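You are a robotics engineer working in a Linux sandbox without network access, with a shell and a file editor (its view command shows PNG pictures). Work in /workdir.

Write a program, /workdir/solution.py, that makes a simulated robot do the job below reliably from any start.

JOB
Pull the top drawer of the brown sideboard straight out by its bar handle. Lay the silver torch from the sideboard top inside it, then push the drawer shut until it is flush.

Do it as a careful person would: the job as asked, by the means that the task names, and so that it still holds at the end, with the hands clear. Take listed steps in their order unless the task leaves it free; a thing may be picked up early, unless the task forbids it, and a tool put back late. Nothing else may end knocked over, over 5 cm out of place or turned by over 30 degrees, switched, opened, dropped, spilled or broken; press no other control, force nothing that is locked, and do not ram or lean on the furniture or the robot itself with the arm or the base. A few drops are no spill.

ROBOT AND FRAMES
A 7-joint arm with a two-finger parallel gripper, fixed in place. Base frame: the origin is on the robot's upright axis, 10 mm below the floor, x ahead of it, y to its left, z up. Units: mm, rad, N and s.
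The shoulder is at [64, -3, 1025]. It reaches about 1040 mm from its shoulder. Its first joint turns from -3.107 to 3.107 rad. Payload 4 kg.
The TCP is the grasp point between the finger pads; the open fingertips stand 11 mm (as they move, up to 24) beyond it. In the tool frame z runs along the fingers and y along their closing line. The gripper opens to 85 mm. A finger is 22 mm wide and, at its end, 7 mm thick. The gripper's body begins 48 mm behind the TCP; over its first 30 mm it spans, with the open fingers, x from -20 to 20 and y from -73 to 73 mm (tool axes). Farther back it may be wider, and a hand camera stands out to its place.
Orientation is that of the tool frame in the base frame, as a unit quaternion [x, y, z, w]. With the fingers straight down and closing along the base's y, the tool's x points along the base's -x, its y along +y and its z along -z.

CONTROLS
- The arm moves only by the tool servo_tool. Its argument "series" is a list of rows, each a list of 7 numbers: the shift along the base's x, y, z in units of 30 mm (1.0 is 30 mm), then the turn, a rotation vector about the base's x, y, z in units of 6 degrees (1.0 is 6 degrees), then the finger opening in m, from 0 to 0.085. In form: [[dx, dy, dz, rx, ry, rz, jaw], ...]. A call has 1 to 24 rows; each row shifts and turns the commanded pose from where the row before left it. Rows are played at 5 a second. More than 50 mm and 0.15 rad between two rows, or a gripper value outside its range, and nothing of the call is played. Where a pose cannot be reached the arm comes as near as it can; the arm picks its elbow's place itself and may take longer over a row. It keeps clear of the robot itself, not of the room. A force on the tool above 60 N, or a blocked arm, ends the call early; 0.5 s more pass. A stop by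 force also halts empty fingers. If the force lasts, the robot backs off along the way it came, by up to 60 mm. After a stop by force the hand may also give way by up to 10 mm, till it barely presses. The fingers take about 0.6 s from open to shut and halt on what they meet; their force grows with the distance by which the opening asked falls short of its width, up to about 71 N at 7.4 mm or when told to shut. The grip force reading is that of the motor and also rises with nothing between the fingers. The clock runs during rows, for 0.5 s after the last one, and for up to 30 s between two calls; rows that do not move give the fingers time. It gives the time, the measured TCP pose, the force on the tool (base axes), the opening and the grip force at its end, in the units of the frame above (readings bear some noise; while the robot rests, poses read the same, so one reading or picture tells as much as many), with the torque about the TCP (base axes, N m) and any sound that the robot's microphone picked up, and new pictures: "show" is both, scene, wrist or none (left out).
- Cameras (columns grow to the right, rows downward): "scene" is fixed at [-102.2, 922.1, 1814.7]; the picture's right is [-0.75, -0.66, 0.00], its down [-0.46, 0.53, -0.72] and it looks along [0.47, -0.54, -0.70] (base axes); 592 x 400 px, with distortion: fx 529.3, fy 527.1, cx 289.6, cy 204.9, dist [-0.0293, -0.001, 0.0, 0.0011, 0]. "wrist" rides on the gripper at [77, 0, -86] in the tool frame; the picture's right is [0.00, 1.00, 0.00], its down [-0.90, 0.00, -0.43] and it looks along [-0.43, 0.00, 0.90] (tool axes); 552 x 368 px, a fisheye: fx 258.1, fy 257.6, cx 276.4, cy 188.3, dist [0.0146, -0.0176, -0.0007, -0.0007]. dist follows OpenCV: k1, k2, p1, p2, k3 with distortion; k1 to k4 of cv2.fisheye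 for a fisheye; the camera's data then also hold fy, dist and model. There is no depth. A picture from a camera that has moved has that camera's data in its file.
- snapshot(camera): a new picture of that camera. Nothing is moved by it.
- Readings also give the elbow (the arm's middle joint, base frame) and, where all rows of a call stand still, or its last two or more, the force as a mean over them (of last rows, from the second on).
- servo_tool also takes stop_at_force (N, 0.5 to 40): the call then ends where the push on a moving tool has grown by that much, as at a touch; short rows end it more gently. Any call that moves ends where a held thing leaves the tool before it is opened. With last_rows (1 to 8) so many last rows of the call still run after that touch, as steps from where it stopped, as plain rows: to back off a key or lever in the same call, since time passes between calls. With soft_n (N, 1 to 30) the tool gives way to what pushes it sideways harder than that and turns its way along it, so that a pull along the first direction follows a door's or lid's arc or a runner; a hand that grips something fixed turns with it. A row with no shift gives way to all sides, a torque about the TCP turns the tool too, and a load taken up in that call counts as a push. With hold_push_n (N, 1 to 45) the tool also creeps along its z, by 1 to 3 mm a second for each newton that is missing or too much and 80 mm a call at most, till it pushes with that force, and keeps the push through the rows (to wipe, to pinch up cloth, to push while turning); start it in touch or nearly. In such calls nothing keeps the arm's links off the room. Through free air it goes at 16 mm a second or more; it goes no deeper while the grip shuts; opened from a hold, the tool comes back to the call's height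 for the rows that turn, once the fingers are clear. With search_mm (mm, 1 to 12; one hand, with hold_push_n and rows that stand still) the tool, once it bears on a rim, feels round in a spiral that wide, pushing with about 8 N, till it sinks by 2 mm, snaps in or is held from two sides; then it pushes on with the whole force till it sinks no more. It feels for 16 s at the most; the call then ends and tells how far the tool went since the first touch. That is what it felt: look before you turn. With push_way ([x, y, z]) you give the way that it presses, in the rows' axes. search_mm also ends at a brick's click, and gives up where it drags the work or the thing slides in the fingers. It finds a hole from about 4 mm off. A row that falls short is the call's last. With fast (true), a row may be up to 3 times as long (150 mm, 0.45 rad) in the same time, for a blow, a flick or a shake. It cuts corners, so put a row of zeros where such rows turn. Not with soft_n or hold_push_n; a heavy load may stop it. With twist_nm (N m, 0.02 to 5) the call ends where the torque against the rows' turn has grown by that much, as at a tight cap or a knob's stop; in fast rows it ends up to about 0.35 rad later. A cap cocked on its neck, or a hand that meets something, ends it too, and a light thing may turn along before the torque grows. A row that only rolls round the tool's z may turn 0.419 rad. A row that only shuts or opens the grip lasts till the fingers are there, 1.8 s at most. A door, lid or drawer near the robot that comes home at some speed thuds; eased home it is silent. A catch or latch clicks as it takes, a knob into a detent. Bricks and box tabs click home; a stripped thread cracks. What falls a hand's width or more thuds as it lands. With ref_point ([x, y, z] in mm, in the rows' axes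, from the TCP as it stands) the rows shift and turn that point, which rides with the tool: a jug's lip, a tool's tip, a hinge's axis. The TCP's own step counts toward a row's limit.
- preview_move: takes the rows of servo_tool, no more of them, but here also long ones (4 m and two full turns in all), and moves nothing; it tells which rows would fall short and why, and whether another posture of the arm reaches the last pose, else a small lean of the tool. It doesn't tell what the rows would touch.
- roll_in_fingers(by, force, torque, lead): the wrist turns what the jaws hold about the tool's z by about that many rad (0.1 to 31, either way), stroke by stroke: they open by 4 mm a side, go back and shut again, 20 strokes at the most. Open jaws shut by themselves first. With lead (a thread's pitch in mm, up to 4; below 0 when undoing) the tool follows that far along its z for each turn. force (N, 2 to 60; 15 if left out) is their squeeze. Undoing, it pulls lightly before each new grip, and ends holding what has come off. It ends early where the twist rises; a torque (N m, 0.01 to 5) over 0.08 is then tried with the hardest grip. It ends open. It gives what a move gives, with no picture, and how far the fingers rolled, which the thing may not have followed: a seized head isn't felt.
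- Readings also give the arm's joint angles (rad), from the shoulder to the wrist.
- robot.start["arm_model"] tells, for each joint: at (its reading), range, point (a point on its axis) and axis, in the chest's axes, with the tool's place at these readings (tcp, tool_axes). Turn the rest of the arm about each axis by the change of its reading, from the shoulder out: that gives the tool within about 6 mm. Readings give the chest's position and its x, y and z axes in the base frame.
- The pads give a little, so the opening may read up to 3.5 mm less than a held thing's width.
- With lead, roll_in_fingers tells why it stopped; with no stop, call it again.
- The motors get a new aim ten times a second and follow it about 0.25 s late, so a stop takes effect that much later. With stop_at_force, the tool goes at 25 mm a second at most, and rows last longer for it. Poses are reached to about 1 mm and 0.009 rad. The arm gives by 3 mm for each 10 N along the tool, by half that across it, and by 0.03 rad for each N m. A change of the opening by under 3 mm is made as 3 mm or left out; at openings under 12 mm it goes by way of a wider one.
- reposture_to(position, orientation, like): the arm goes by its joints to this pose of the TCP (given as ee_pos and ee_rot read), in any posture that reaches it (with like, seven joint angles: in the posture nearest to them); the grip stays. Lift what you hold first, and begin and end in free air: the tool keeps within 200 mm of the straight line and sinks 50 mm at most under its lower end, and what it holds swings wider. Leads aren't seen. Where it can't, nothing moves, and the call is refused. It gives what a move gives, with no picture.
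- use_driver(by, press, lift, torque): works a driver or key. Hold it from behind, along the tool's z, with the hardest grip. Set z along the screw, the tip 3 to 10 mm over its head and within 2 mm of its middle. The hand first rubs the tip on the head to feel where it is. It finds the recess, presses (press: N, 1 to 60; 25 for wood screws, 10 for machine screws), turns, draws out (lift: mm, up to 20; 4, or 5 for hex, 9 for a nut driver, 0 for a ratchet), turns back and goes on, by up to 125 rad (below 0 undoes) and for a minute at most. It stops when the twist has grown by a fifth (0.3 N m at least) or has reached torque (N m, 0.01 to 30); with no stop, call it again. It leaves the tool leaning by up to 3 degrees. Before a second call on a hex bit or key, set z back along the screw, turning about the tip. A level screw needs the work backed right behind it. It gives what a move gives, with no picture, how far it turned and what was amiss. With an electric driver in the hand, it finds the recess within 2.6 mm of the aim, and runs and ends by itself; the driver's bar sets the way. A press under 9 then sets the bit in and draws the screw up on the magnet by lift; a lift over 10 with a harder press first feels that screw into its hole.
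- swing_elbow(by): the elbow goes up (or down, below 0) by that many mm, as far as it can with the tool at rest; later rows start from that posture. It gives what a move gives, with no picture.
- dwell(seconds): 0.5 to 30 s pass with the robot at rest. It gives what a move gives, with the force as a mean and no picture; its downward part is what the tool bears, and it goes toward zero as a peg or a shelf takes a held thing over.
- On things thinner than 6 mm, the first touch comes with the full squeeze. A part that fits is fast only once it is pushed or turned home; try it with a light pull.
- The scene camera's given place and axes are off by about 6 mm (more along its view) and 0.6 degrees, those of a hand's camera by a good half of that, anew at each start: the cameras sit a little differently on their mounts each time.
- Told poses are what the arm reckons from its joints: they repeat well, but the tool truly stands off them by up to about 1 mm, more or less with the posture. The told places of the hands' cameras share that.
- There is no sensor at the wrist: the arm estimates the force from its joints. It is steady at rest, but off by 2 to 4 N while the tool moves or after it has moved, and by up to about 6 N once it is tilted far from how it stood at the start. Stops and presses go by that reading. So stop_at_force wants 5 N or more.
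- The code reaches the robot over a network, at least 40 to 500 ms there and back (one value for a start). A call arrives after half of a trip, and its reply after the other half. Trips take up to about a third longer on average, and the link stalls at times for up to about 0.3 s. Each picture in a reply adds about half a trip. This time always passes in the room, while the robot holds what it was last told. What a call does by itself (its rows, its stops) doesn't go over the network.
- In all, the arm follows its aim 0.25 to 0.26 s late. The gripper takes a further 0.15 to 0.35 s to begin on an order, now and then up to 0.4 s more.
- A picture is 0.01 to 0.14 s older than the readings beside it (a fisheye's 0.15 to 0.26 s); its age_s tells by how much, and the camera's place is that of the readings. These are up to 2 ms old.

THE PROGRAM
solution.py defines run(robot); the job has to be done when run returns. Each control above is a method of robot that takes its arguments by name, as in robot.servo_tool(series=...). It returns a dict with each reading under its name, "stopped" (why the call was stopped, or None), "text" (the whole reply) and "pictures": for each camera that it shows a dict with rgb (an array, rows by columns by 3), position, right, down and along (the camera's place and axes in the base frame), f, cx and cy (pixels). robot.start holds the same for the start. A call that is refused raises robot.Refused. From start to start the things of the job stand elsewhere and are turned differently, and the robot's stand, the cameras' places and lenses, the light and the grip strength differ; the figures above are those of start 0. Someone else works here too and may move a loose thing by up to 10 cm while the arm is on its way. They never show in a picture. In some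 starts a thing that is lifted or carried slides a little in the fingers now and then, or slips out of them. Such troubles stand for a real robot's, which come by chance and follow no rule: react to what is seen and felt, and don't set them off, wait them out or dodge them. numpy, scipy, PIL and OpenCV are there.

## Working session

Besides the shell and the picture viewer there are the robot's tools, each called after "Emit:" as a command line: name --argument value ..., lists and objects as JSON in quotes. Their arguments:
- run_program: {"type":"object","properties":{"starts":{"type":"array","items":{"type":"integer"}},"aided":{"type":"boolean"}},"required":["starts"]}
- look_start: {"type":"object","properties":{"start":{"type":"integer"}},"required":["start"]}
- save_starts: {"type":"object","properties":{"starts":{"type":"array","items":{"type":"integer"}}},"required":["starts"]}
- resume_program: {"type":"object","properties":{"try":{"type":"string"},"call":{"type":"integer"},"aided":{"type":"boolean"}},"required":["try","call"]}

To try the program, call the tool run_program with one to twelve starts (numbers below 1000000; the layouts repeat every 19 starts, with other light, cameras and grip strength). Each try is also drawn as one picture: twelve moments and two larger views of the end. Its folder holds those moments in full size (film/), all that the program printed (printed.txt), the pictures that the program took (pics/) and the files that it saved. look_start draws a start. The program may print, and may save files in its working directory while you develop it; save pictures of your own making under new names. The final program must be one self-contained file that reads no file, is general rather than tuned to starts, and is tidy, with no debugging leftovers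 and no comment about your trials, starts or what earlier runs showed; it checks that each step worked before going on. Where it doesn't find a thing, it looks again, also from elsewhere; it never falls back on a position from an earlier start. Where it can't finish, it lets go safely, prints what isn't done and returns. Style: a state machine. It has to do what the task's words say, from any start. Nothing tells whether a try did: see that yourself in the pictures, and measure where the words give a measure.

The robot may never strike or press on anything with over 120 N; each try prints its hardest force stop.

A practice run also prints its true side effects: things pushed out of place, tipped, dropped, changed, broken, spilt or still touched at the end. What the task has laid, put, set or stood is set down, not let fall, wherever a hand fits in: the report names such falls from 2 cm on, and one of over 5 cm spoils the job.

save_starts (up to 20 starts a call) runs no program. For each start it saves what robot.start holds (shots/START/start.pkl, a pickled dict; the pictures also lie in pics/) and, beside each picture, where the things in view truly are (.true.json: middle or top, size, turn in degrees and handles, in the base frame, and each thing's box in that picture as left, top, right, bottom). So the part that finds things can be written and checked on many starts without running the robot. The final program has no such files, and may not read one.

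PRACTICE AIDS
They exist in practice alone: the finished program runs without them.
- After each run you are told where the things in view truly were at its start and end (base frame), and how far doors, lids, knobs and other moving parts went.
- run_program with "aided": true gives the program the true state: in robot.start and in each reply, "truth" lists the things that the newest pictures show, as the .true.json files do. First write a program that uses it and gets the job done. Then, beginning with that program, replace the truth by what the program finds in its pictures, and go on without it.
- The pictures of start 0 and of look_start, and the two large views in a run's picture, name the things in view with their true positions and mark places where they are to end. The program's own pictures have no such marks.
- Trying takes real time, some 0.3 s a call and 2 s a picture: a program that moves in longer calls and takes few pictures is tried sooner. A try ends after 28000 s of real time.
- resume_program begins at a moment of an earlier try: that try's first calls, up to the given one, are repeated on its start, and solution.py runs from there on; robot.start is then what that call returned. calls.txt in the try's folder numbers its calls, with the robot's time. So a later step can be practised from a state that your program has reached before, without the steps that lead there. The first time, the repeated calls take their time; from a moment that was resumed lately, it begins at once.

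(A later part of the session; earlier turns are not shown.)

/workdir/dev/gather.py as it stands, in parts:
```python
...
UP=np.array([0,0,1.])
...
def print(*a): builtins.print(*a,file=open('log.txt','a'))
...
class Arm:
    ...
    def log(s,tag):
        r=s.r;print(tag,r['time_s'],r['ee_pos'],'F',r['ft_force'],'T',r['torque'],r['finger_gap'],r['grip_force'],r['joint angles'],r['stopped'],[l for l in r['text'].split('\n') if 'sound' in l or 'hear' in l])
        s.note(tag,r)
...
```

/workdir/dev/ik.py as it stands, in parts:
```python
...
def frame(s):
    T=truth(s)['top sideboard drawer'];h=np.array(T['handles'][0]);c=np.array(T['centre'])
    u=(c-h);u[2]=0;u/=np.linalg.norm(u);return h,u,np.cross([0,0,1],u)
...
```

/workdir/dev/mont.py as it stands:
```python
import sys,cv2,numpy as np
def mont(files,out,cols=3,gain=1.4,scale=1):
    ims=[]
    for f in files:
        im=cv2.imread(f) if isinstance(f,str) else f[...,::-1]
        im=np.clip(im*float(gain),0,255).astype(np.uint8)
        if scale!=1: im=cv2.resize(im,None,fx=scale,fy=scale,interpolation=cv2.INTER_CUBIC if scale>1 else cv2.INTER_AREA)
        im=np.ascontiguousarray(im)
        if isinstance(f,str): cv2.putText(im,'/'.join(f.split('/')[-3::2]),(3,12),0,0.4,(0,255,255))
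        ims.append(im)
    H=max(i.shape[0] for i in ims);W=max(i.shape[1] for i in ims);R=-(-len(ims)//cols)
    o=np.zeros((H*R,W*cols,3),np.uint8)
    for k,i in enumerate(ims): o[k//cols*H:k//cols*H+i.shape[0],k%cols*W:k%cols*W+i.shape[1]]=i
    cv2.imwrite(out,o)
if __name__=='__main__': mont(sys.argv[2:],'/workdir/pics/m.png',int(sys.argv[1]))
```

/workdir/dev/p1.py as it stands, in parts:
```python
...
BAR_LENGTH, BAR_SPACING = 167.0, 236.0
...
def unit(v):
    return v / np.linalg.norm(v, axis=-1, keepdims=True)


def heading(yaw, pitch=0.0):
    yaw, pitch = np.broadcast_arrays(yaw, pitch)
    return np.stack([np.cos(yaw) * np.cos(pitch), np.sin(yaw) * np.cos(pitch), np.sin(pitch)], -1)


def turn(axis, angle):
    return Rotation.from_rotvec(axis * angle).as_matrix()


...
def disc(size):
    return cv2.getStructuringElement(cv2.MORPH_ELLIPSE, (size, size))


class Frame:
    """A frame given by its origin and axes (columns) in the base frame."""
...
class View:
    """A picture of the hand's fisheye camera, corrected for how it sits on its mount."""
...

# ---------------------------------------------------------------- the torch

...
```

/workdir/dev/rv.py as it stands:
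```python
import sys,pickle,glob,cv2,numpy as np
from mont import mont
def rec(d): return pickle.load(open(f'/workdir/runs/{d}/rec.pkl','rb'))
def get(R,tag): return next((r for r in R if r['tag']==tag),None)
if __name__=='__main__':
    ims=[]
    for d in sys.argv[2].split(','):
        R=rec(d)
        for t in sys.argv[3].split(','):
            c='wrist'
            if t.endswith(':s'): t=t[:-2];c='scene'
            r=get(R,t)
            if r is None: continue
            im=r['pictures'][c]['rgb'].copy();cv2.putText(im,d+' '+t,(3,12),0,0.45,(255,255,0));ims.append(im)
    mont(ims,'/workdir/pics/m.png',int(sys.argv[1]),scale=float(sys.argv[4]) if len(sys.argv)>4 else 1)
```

View /workdir/pics/m.png

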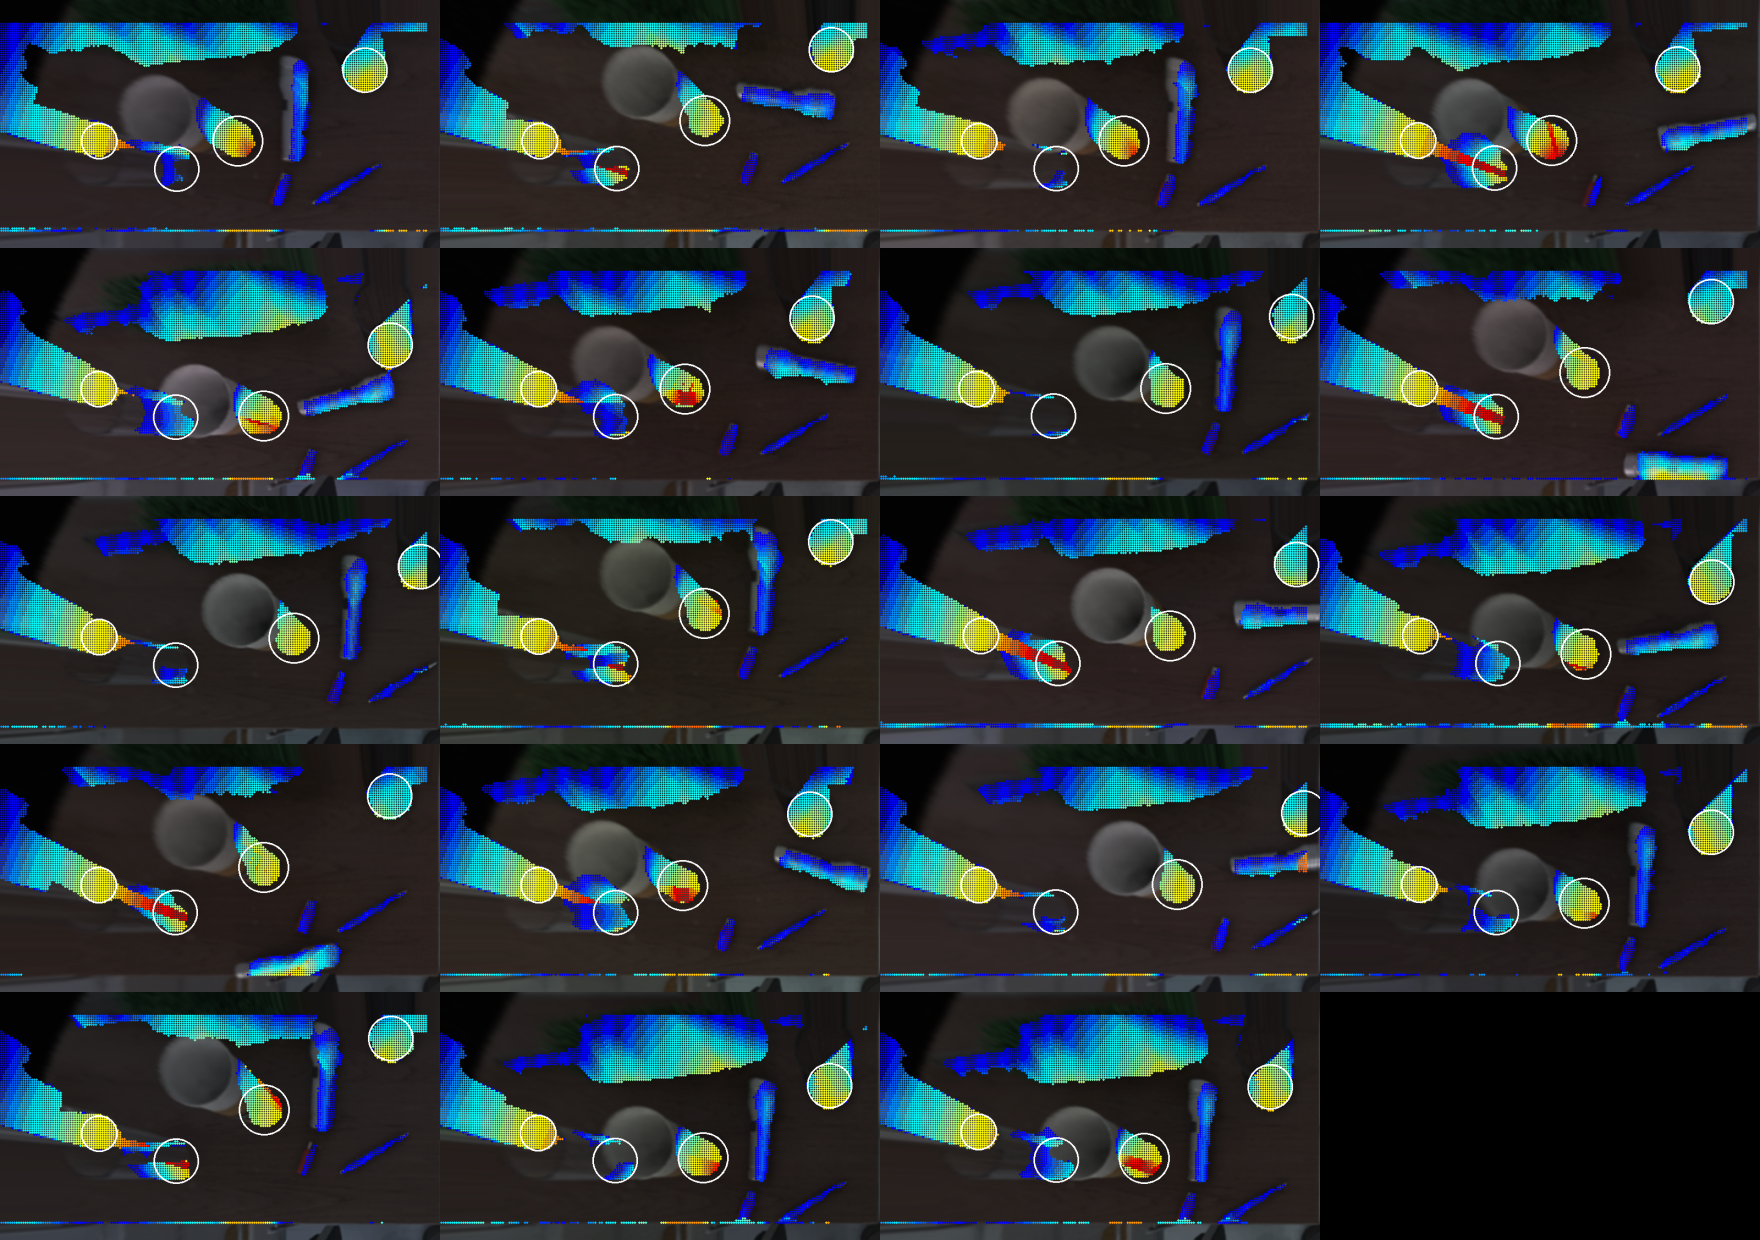

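```bash
cd /workdir/dev && python3 - <<'E'
s=open('p1.py').read()
i=s.index('# ---------------------------------------------------------------- the torch')
s=s[:i]+'''# ---------------------------------------------------------------- the drawer bars

def bright_rods(view):
    """The two end rays of each thin, bright, colourless rod that stands out from wood."""
    cool = np.exp(view.light)
    red = np.log(view.rgb[..., 0]) - view.light
    ground = cv2.morphologyEx(cv2.GaussianBlur(cool, (0, 0), 1), cv2.MORPH_OPEN, disc(27))
    count, labels = cv2.connectedComponents(((cool > 1.55 * ground) & (cool > ground + 22)).astype(np.uint8))
    rods = []
    for label in np.flatnonzero(np.bincount(labels.ravel(), minlength=count)[1:] >= 40) + 1:
        blob = (labels == label).astype(np.uint8)
        around = cv2.dilate(blob, disc(11)) > cv2.dilate(blob, disc(5))
        if np.median(red[around]) < np.median(red[blob > 0]) + 0.08:
            continue
        rays = view.rays(np.argwhere(blob)[:, ::-1])
        middle, along, across = np.linalg.svd(rays, full_matrices=False)[2]
        middle = middle * np.sign(middle @ rays[0])
        angles = np.arctan2(rays @ along, rays @ middle)
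        if np.ptp(angles) > max(0.1, 24 * np.std(rays @ across)):
            rods.append(np.array([np.cos(a) * middle + np.sin(a) * along for a in (angles.min(), angles.max())]))
    return rods


def bar_ends(middle, yaw, length=BAR_LENGTH):
    return middle + np.outer([-0.5, 0.5], heading(yaw + np.pi / 2)) * length


def level_bars(view):
    """Middle and facing of each rod below the camera, taken as a level drawer bar."""
    bars = []
    for rod in bright_rods(view):
        if rod[:, 2].max() < -0.2:
            ends = rod / -rod[:, 2:]
            ends *= (BAR_LENGTH + 4) / np.linalg.norm(ends[1] - ends[0])
            inward = np.cross(ends[1] - ends[0], Z)
            inward *= np.sign(inward @ ends.mean(0))
            bars.append((view.eye + ends.mean(0), np.arctan2(inward[1], inward[0])))
    return bars


def top_bar(bars):
    """The highest bar that has a like one a drawer's height below it."""
    stacked = [(middle, yaw) for (middle, yaw), (lower, lower_yaw) in product(bars, bars)
               if np.linalg.norm(middle - lower - BAR_SPACING * Z) < 50 and np.cos(yaw - lower_yaw) > 0.99]
    return max(stacked, key=lambda bar: bar[0][2], default=None)


def matching_rod(view, rods, ends, tolerance):
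    """The rod whose end rays pass nearest to these ends, in their order."""
    def miss(rod):
        return np.linalg.norm(np.cross(ends - view.eye, rod), axis=1).max()
    near = [way for rod in rods for way in (rod, rod[::-1]) if miss(way) < tolerance]
    return min(near, key=miss, default=None)


def calibrate(pictures, middle, yaw):
    """Fit the camera's mount and the two upper bars to their sights from many sides.

    Returns the mount, the middles of the two bars and their facing, or None without enough sights.
    """
    guesses, sights = np.array([middle, middle - BAR_SPACING * Z]), []
    for view in map(View, pictures):
        rods = bright_rods(view)
        for bar, guess in enumerate(guesses):
            rod = matching_rod(view, rods, bar_ends(guess, yaw), 30)
            if rod is not None:
                sights.append((bar, view, rod @ view.axes.T))
    if sum(bar == 0 for bar, _, _ in sights) < 3:
        return None

    def misfit(x):
        mount, bars, (facing, length, blur) = x[:6], x[6:12].reshape(2, 3), x[12:]
        errors = [mount[:3] / 12, mount[3:] / 0.02, (bars[0] - bars[1] - BAR_SPACING * Z) / 100,
                  [(length - BAR_LENGTH) / 3, (blur - 0.5) / 1.7]]
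        for bar, view, rod in sights:
            rays = Rotation.from_rotvec(mount[3:]).apply(rod) @ view.axes
            ways = bar_ends(bars[bar], facing, length) - view.eye - mount[:3] @ view.axes
            normal, distance = unit(np.cross(*rays)), np.linalg.norm(ways, axis=1)
            overhang = 6 * np.abs(unit(ways) @ heading(facing + np.pi / 2)) + blur * distance / view.focal[0]
            lengthwise = np.sum(ways * np.cross(normal, rays), 1) + (-1, 1) * overhang
            errors += [error / np.hypot(1, distance / 250) for error in (ways @ normal, 0.4 * lengthwise)]
        return np.concatenate(errors)

    start = np.r_[np.zeros(6), guesses.ravel(), yaw, BAR_LENGTH, 0.5]
    scale = np.r_[1, 1, 1, 0.003, 0.003, 0.003, np.ones(6), 0.01, 1, 1]
    x = least_squares(misfit, start, x_scale=scale, loss="soft_l1", f_scale=0.5).x
    return x[:6], x[6:12].reshape(2, 3), x[12]


def drawer_opening(view):
    """How far the top drawer is out, from a view in the sideboard's frame, or None."""
    for rod in bright_rods(view):
        normal = np.cross(*rod)
        opening = -(view.eye @ normal) / normal[0]
        if -30 < opening < 340 and matching_rod(view, [rod], bar_ends(-opening * X, 0.0), 14) is not None:
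            return opening
    return None


'''+s[i:]
open('p1.py','w').write(s)
E
cat > t10.py <<'E'
from t7 import *
errs=[]
for s in range(19):
    R=rec(D[s]);h,u,v=frame(s);F=np.array([u,v,UP]);P=lambda t:get(R,t)['pictures']['wrist']
    bars=p1.level_bars(p1.View(P('survey')));b=p1.top_bar(bars)
    if b is None: print(s,'none',[F@(m-h) for m,_ in bars]);b=p1.top_bar(bars+p1.level_bars(p1.View(P('look1'))))
    m,B,yaw=p1.calibrate([P(t) for t in 'start,survey,look1,look2,pre'.split(',')],*b);fr=p1.Frame(B[0],p1.turn(p1.Z,yaw));errs.append(F@(B[0]-h))
    print(s,len(bars),F@(b[0]-h),round(np.degrees(b[1]-np.arctan2(u[1],u[0])),1),'|',F@(B[0]-h),F@(B[1]-B[0]),round(np.degrees(yaw-np.arctan2(u[1],u[0])),1),[(t,None if (o:=p1.drawer_opening(p1.View(P(t),m,fr))) is None else round(o,1)) for t in('look1','pre','back','pre2','end')],round(-(np.array(get(R,'back')['ee_pos'])-get(R,'pre')['ee_pos'])@u))
print(np.mean(errs,0),np.std(errs,0))
E
python3 t10.py; python3 rv.py 4 004_start0,004_start1,004_start7 carry,carry2,lower,touch 0.8
```

```text
0 4 [ 1.9 -7.4 -2. ] 0.4 | [-1.2  0.8  0.3] [  -0.2    0.2 -235.5] 0.2 [('look1', np.float64(-0.5)), ('pre', np.float64(0.2)), ('back', np.float64(288.4)), ('pre2', np.float64(288.7)), ('end', np.float64(-2.1))] 293
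1 3 [ 2.9  3.6 -1. ] -0.2 | [-0.5  1.8  2.1] [   0.4    0.5 -237.9] -0.1 [('look1', np.float64(0.4)), ('pre', np.float64(0.2)), ('back', np.float64(288.9)), ('pre2', np.float64(288.3)), ('end', np.float64(0.2))] 292
2 4 [ 0.7 -2.5  0.3] 0.3 | [-1.4  0.  -0.7] [  -0.7    0.6 -235.9] 0.0 [('look1', np.float64(-0.9)), ('pre', np.float64(0.3)), ('back', np.float64(289.2)), ('pre2', np.float64(288.5)), ('end', np.float64(-0.8))] 296
3 3 [  5.4  -6.3 -11. ] -0.3 | [-2.7 -1.4  1.7] [  -0.7    1.  -235.2] -0.1 [('look1', np.float64(0.3)), ('pre', np.float64(0.1)), ('back', np.float64(289.0)), ('pre2', np.float64(289.0)), ('end', np.float64(0.2))] 292
4 4 [ -0.9   2.5 -10.9] -0.3 | [-1.  -1.2  1.4] [   0.2    0.1 -236.2] 0.1 [('look1', np.float64(-0.3)), ('pre', np.float64(0.3)), ('back', np.float64(286.9)), ('pre2', np.float64(287.1)), ('end', np.float64(-1.0))] 292
5 4 [-1.8 -5.5  0.3] 0.1 | [-1.4 -1.4  2.7] [  -0.1    0.2 -236.9] 0.2 [('look1', np.float64(0.1)), ('pre', np.float64(0.2)), ('back', np.float64(288.9)), ('pre2', np.float64(287.1)), ('end', np.float64(-1.1))] 291
6 3 [-7.6  0.3 -3. ] -0.3 | [-1.9 -2.9  3.9] [  -0.     0.3 -236.9] -0.4 [('look1', np.float64(-1.2)), ('pre', np.float64(0.2)), ('back', np.float64(287.4)), ('pre2', np.float64(287.6)), ('end', np.float64(0.0))] 291
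7 3 [-3.2  6.   2.6] -0.1 | [-2.1  0.7 -0.7] [  -0.7   -0.1 -236.8] 0.2 [('look1', np.float64(-0.1)), ('pre', np.float64(-0.1)), ('back', np.float64(286.8)), ('pre2', np.float64(286.0)), ('end', np.float64(-0.4))] 292
8 4 [ 5.  -2.4 -5.5] 0.6 | [-1.4 -0.8  0.5] [  -0.6   -0.2 -235.2] 0.3 [('look1', np.float64(-1.0)), ('pre', np.float64(0.3)), ('back', np.float64(288.7)), ('pre2', np.float64(289.1)), ('end', np.float64(-0.5))] 294
9 5 [-1.4 -3.  -7.3] 0.2 | [-2.4 -0.6  1.3] [  -0.3    0.6 -235.8] 0.3 [('look1', np.float64(-0.3)), ('pre', np.float64(0.2)), ('back', np.float64(286.1)), ('pre2', np.float64(286.0)), ('end', np.float64(-1.3))] 292
10 5 [-6.5  1.9 -2.2] -0.1 | [-3.1  3.1 -1.7] [  -1.1    1.7 -235.1] 0.3 [('look1', np.float64(0.5)), ('pre', np.float64(-0.5)), ('back', np.float64(290.5)), ('pre2', np.float64(290.1)), ('end', np.float64(-0.7))] 294
11 3 [-5.5  5.7  4.7] 0.3 | [-2.7  3.1 -2.1] [  -1.2    1.2 -235.7] -0.0 [('look1', np.float64(-0.6)), ('pre', np.float64(0.2)), ('back', np.float64(288.5)), ('pre2', np.float64(288.8)), ('end', np.float64(-1.0))] 293
12 4 [-5.6  3.   0.2] -0.3 | [-2.  -0.3  1.6] [  -0.5    0.7 -236.2] -0.3 [('look1', np.float64(-0.2)), ('pre', np.float64(0.1)), ('back', np.float64(287.9)), ('pre2', np.float64(287.4)), ('end', np.float64(-0.0))] 292
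13 3 [-0.   0.7  2.7] -0.3 | [-1.6 -0.4 -0.2] [  -0.4    0.4 -235.2] 0.2 [('look1', np.float64(0.2)), ('pre', np.float64(-0.1)), ('back', np.float64(288.0)), ('pre2', np.float64(286.9)), ('end', np.float64(-0.2))] 293
14 3 [ 1.  -2.1  2.7] -0.1 | [-1.5 -0.7  3.2] [   0.2    0.6 -237. ] -0.1 [('look1', np.float64(0.3)), ('pre', np.float64(0.2)), ('back', np.float64(286.3)), ('pre2', np.float64(285.6)), ('end', np.float64(0.8))] 290
15 4 [-9.4 -2.8 -0.6] 0.9 | [-2.4 -0.8  1.6] [   0.    -0.1 -236.6] 0.3 [('look1', np.float64(-0.0)), ('pre', np.float64(0.1)), ('back', np.float64(286.2)), ('pre2', np.float64(286.9)), ('end', np.float64(-0.4))] 291
16 3 [-3.  -1.4  5. ] 0.2 | [-1.2  0.4  1.4] [  -0.3    0.1 -236.4] 0.1 [('look1', np.float64(-0.2)), ('pre', np.float64(-0.1)), ('back', np.float64(285.2)), ('pre2', np.float64(285.4)), ('end', np.float64(-1.3))] 291
17 5 [ 7.4 -0.2 -3.3] 0.2 | [-1.9 -1.   1.7] [   0.1    0.4 -236.3] -0.0 [('look1', np.float64(0.3)), ('pre', np.float64(0.2)), ('back', np.float64(287.5)), ('pre2', np.float64(287.1)), ('end', np.float64(0.0))] 292
18 3 [ 0.5 -4.6  0.6] 0.8 | [-2.3 -0.6  1.3] [   0.2    0.1 -237.7] 0.3 [('look1', np.float64(0.6)), ('pre', np.float64(-0.1)), ('back', np.float64(285.0)), ('pre2', np.float64(284.2)), ('end', np.float64(-0.4))] 289
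[-1.8 -0.1  1. ] [0.7 1.5 1.5]
```

View /workdir/pics/m.png

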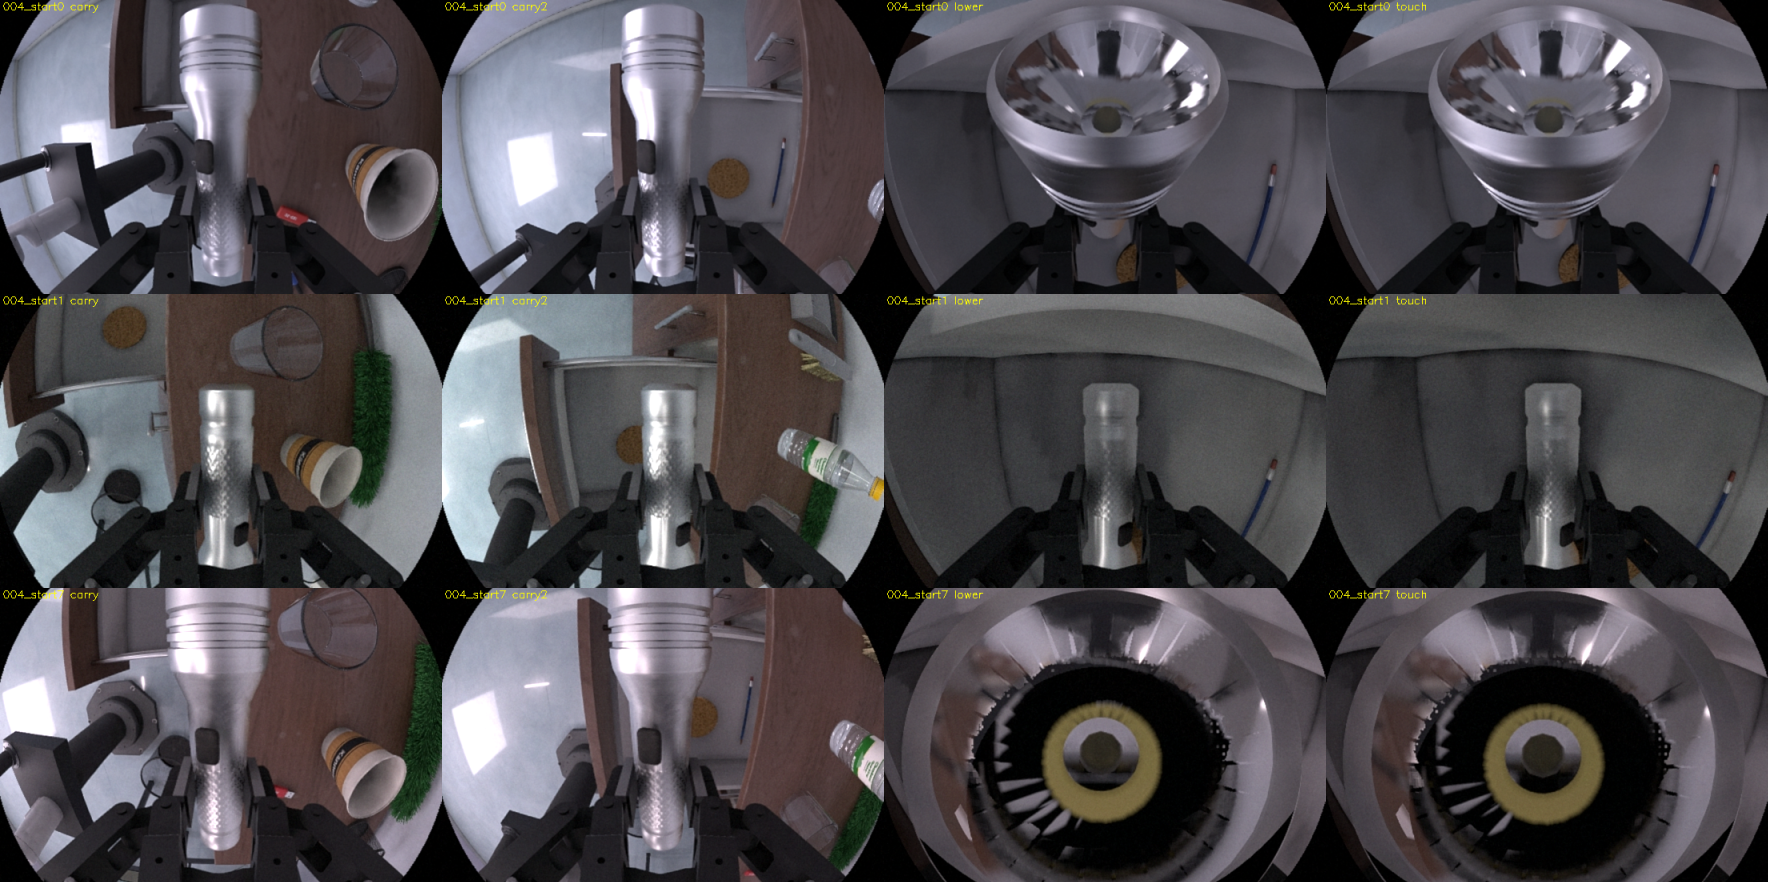

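```bash
cd /workdir/runs && for d in 006_start7 006_start14 006_start18 005_start3; do echo == $d; grep -A1 -E "^(in|gripbar|pull|grip|back|in2|push|left|back2) " $d/log.txt | grep -v '^--' | cut -c1-330 | sed -E 's/\[[-0-9., ]+\] (None|the|a |The)/ \1/' | grep -vE "^(up|end)"; done
```

```text
== 006_start7
in 18.6 [466.8, 582.4, 668.6] F [-1.7, -1.9, -0.5] T [0.15, -0.16, 0.19] 40.3 0.0  None []
gripbar 20.2 [467.3, 582.6, 669.2] F [-1.3, -2.1, 1.6] T [-0.16, -0.05, -0.04] 11.5 85.8  None []
pull 22.0 [450.5, 580.6, 669.3] F [20.3, 4.9, 0.6] T [0.27, 0.27, 0.65] 11.5 85.7  None []
    ERR [13.   1.2  0.1] 
pull 27.1 [180.6, 551.3, 669.4] F [17.8, 6.3, 0.8] T [-0.1, 0.19, -0.02] 11.5 85.3  None []
grip 28.7 [180.8, 551.1, 669.3] F [-1.1, -0.2, 0.9] T [0.0, 0.08, -0.09] 40.0 0.1  None []
back 29.7 [105.6, 544.0, 704.3] F [0.5, -3.1, -0.2] T [0.28, 0.02, 0.31] 40.0 0.1  None []
    ERR [-14.9  -0.7   0. ] 
back 30.9 [120.0, 545.2, 703.7] F [-2.2, -2.0, 1.1] T [0.09, -0.15, 0.11] 40.0 0.0  None []
in2 58.0 [181.5, 550.5, 669.4] F [-3.1, -2.3, -1.0] T [0.18, -0.35, 0.21] 40.0 0.0  None []
grip 59.4 [181.2, 550.6, 669.2] F [-2.2, -2.7, -0.1] T [0.18, -0.25, 0.28] 11.5 85.5  None []
push 64.3 [430.7, 577.9, 669.0] F [-17.5, -9.6, 4.4] T [0.26, 0.31, 0.33] 11.5 85.5  None []
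    ERR [-11.9  -0.4  -0.2] 
push 65.1 [442.4, 579.1, 668.9] F [-19.8, -10.6, 4.9] T [0.35, 0.22, 0.25] 11.5 85.8  None []
push 68.5 [468.1, 581.8, 668.8] F [-1.4, -0.9, 1.9] T [-0.06, 0.41, 0.09] 11.2 85.4 [1.318, 1.401, -0.005, 1.203, 1.564, 0.953, -0.929] stopped in row 14: the force on the tool changed by as much as was asked; the commanded pose now lies on the row's line, as far along as the tool got ['heard: click']
    ERR [-14.1  -1.5  -0.1] 
left -0.7113179125642376 time_s: 68.5
grip 69.7 [468.9, 581.5, 670.6] F [-1.5, -1.9, 0.5] T [0.15, -0.01, 0.17] 40.0 0.1  None []
back2 70.6 [408.0, 575.1, 705.7] F [-2.2, -1.3, 0.6] T [0.14, -0.12, 0.06] 40.0 0.0  None []
== 006_start14
in 17.7 [516.9, 547.8, 657.2] F [1.7, 1.0, -1.2] T [-0.23, -0.12, -0.16] 40.3 0.1  None []
gripbar 19.1 [517.0, 547.9, 657.5] F [2.5, 0.5, -0.8] T [0.3, 0.01, 0.29] 11.5 36.9  None []
pull 21.1 [510.2, 547.1, 657.5] F [36.4, 10.0, -2.8] T [-0.37, 0.14, 0.8] 11.9 36.5  None []
    ERR [23.   2.5  0. ] 
pull 26.5 [232.2, 516.1, 657.6] F [33.1, 7.6, -2.2] T [-0.74, -0.32, -0.36] 11.5 36.6  None []
    ERR [3.4 0.5 0.1] 
grip 28.1 [232.2, 516.0, 657.5] F [0.6, 1.5, -2.2] T [-0.21, -0.19, -0.27] 40.0 0.1  None []
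back 29.1 [145.7, 511.3, 690.5] F [1.8, 0.3, -0.6] T [0.03, 0.11, -0.07] 40.0 0.1  None []
    ERR [-26.3   2.   -2. ] 
back 30.2 [171.3, 509.7, 692.7] F [0.2, 0.0, -1.5] T [-0.1, -0.21, -0.18] 40.0 0.0  None []
in2 60.8 [232.6, 516.7, 657.4] F [-0.5, 0.4, -4.2] T [-0.03, -0.49, -0.16] 40.0 0.0  None []
grip 62.2 [232.6, 516.7, 657.4] F [-0.9, 1.4, -3.5] T [-0.52, -0.47, -0.54] 11.5 36.7  None []
push 67.6 [460.7, 542.5, 656.8] F [0.1, 1.1, -1.0] T [-0.66, -0.24, -0.55] 11.2 36.8 [1.393, 1.395, 0.138, 1.251, 1.347, 0.876, -0.881] stopped in row 22: the arm was blocked (hand on something outside); the commanded pose is now the measured one []
    ERR [-31.4  -3.2  -0.6] 
push 68.8 [472.9, 543.9, 657.0] F [-31.3, -14.0, 8.2] T [0.09, -0.08, 0.01] 11.2 36.6  None []
    ERR [-19.2  -2.1   0.2] 
push 69.8 [487.9, 545.6, 656.4] F [-31.6, -7.6, 4.0] T [-0.3, 0.11, 0.24] 11.5 37.1  None []
    ERR [-4.2 -0.4 -0.6] 
push 73.5 [518.7, 549.4, 656.7] F [-2.4, 0.2, 1.8] T [-0.5, -0.1, -0.39] 11.5 36.6 [1.311, 1.48, 0.14, 1.028, 1.272, 0.948, -0.702] stopped in row 14: the force on the tool changed by as much as was asked; the commanded pose now lies on the row's line, as far along as the tool got ['heard: click']
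    ERR [-9.  -0.6  0.3] 
left -1.856090498536707 time_s: 73.5
grip 75.7 [518.7, 549.3, 656.6] F [0.2, 0.3, -0.3] T [-0.03, -0.11, -0.03] 40.0 0.1  None []
back2 76.8 [459.0, 543.0, 691.3] F [-0.3, 0.9, -1.8] T [-0.1, -0.32, -0.12] 40.0 0.0  None []
== 006_start18
in 18.4 [533.5, 470.3, 662.5] F [-1.4, -2.2, -2.7] T [0.11, -0.49, 0.13] 40.0 0.1  None []
gripbar 20.0 [533.6, 470.4, 663.0] F [-0.5, -2.9, -1.9] T [0.55, -0.4, 0.64] 11.6 64.5  None []
pull 21.9 [520.4, 470.2, 663.0] F [22.8, 4.5, -1.3] T [-1.04, -0.32, 0.3] 11.6 64.6  None []
    ERR [16.8 -0.4  0. ] 
pull 27.4 [247.5, 470.7, 663.3] F [24.8, -0.4, 0.3] T [-0.74, 0.07, -0.35] 11.6 64.9  None []
    ERR [ 3.9 -1.1  0.3] 
grip 29.6 [247.4, 470.7, 663.4] F [-0.8, -0.6, -0.6] T [-0.22, 0.09, 0.05] 40.0 0.1  None []
back 30.7 [167.1, 475.3, 697.2] F [-1.2, 0.0, -0.5] T [-0.12, -0.05, -0.23] 40.0 0.0  None []
    ERR [-19.7   4.2  -1.2] 
back 32.0 [186.9, 471.7, 698.2] F [-1.8, -1.3, -1.7] T [-0.2, -0.23, -0.06] 40.0 0.0  None []
in2 61.9 [247.8, 471.3, 663.8] F [-2.0, -2.4, -2.1] T [0.03, -0.23, 0.19] 39.6 0.0  None []
grip 63.2 [247.4, 471.1, 663.4] F [-3.9, -0.8, -2.6] T [-0.49, -0.35, -0.3] 11.6 64.9  None []
push 68.3 [489.1, 470.8, 663.1] F [-23.5, 3.0, -8.1] T [0.88, -0.14, 0.74] 11.6 64.2  None []
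    ERR [-19.5   1.2  -0.3] 
push 69.5 [508.3, 471.0, 663.1] F [-26.1, 3.6, -7.2] T [0.93, -0.09, 0.71] 11.6 64.9  None []
push 73.0 [534.0, 470.6, 662.9] F [-1.5, -1.7, -0.5] T [0.36, -0.24, 0.3] 11.2 64.5 [1.312, 1.381, 0.257, 1.332, 1.332, 0.778, -0.937] stopped in row 14: the force on the tool changed by as much as was asked; the commanded pose now lies on the row's line, as far along as the tool got ['heard: click']
    ERR [-14.3  -0.2  -0.2] 
left -0.3988235898194073 time_s: 73.0
grip 74.3 [534.0, 470.6, 662.9] F [-1.5, -0.5, -0.2] T [-0.22, -0.18, -0.11] 40.0 0.1  None []
back2 75.5 [473.3, 470.5, 697.4] F [-2.3, -2.0, -0.5] T [-0.04, -0.17, 0.04] 40.0 0.1  None []
== 005_start3grep: 005_start3/log.txt: No such file or directory
```

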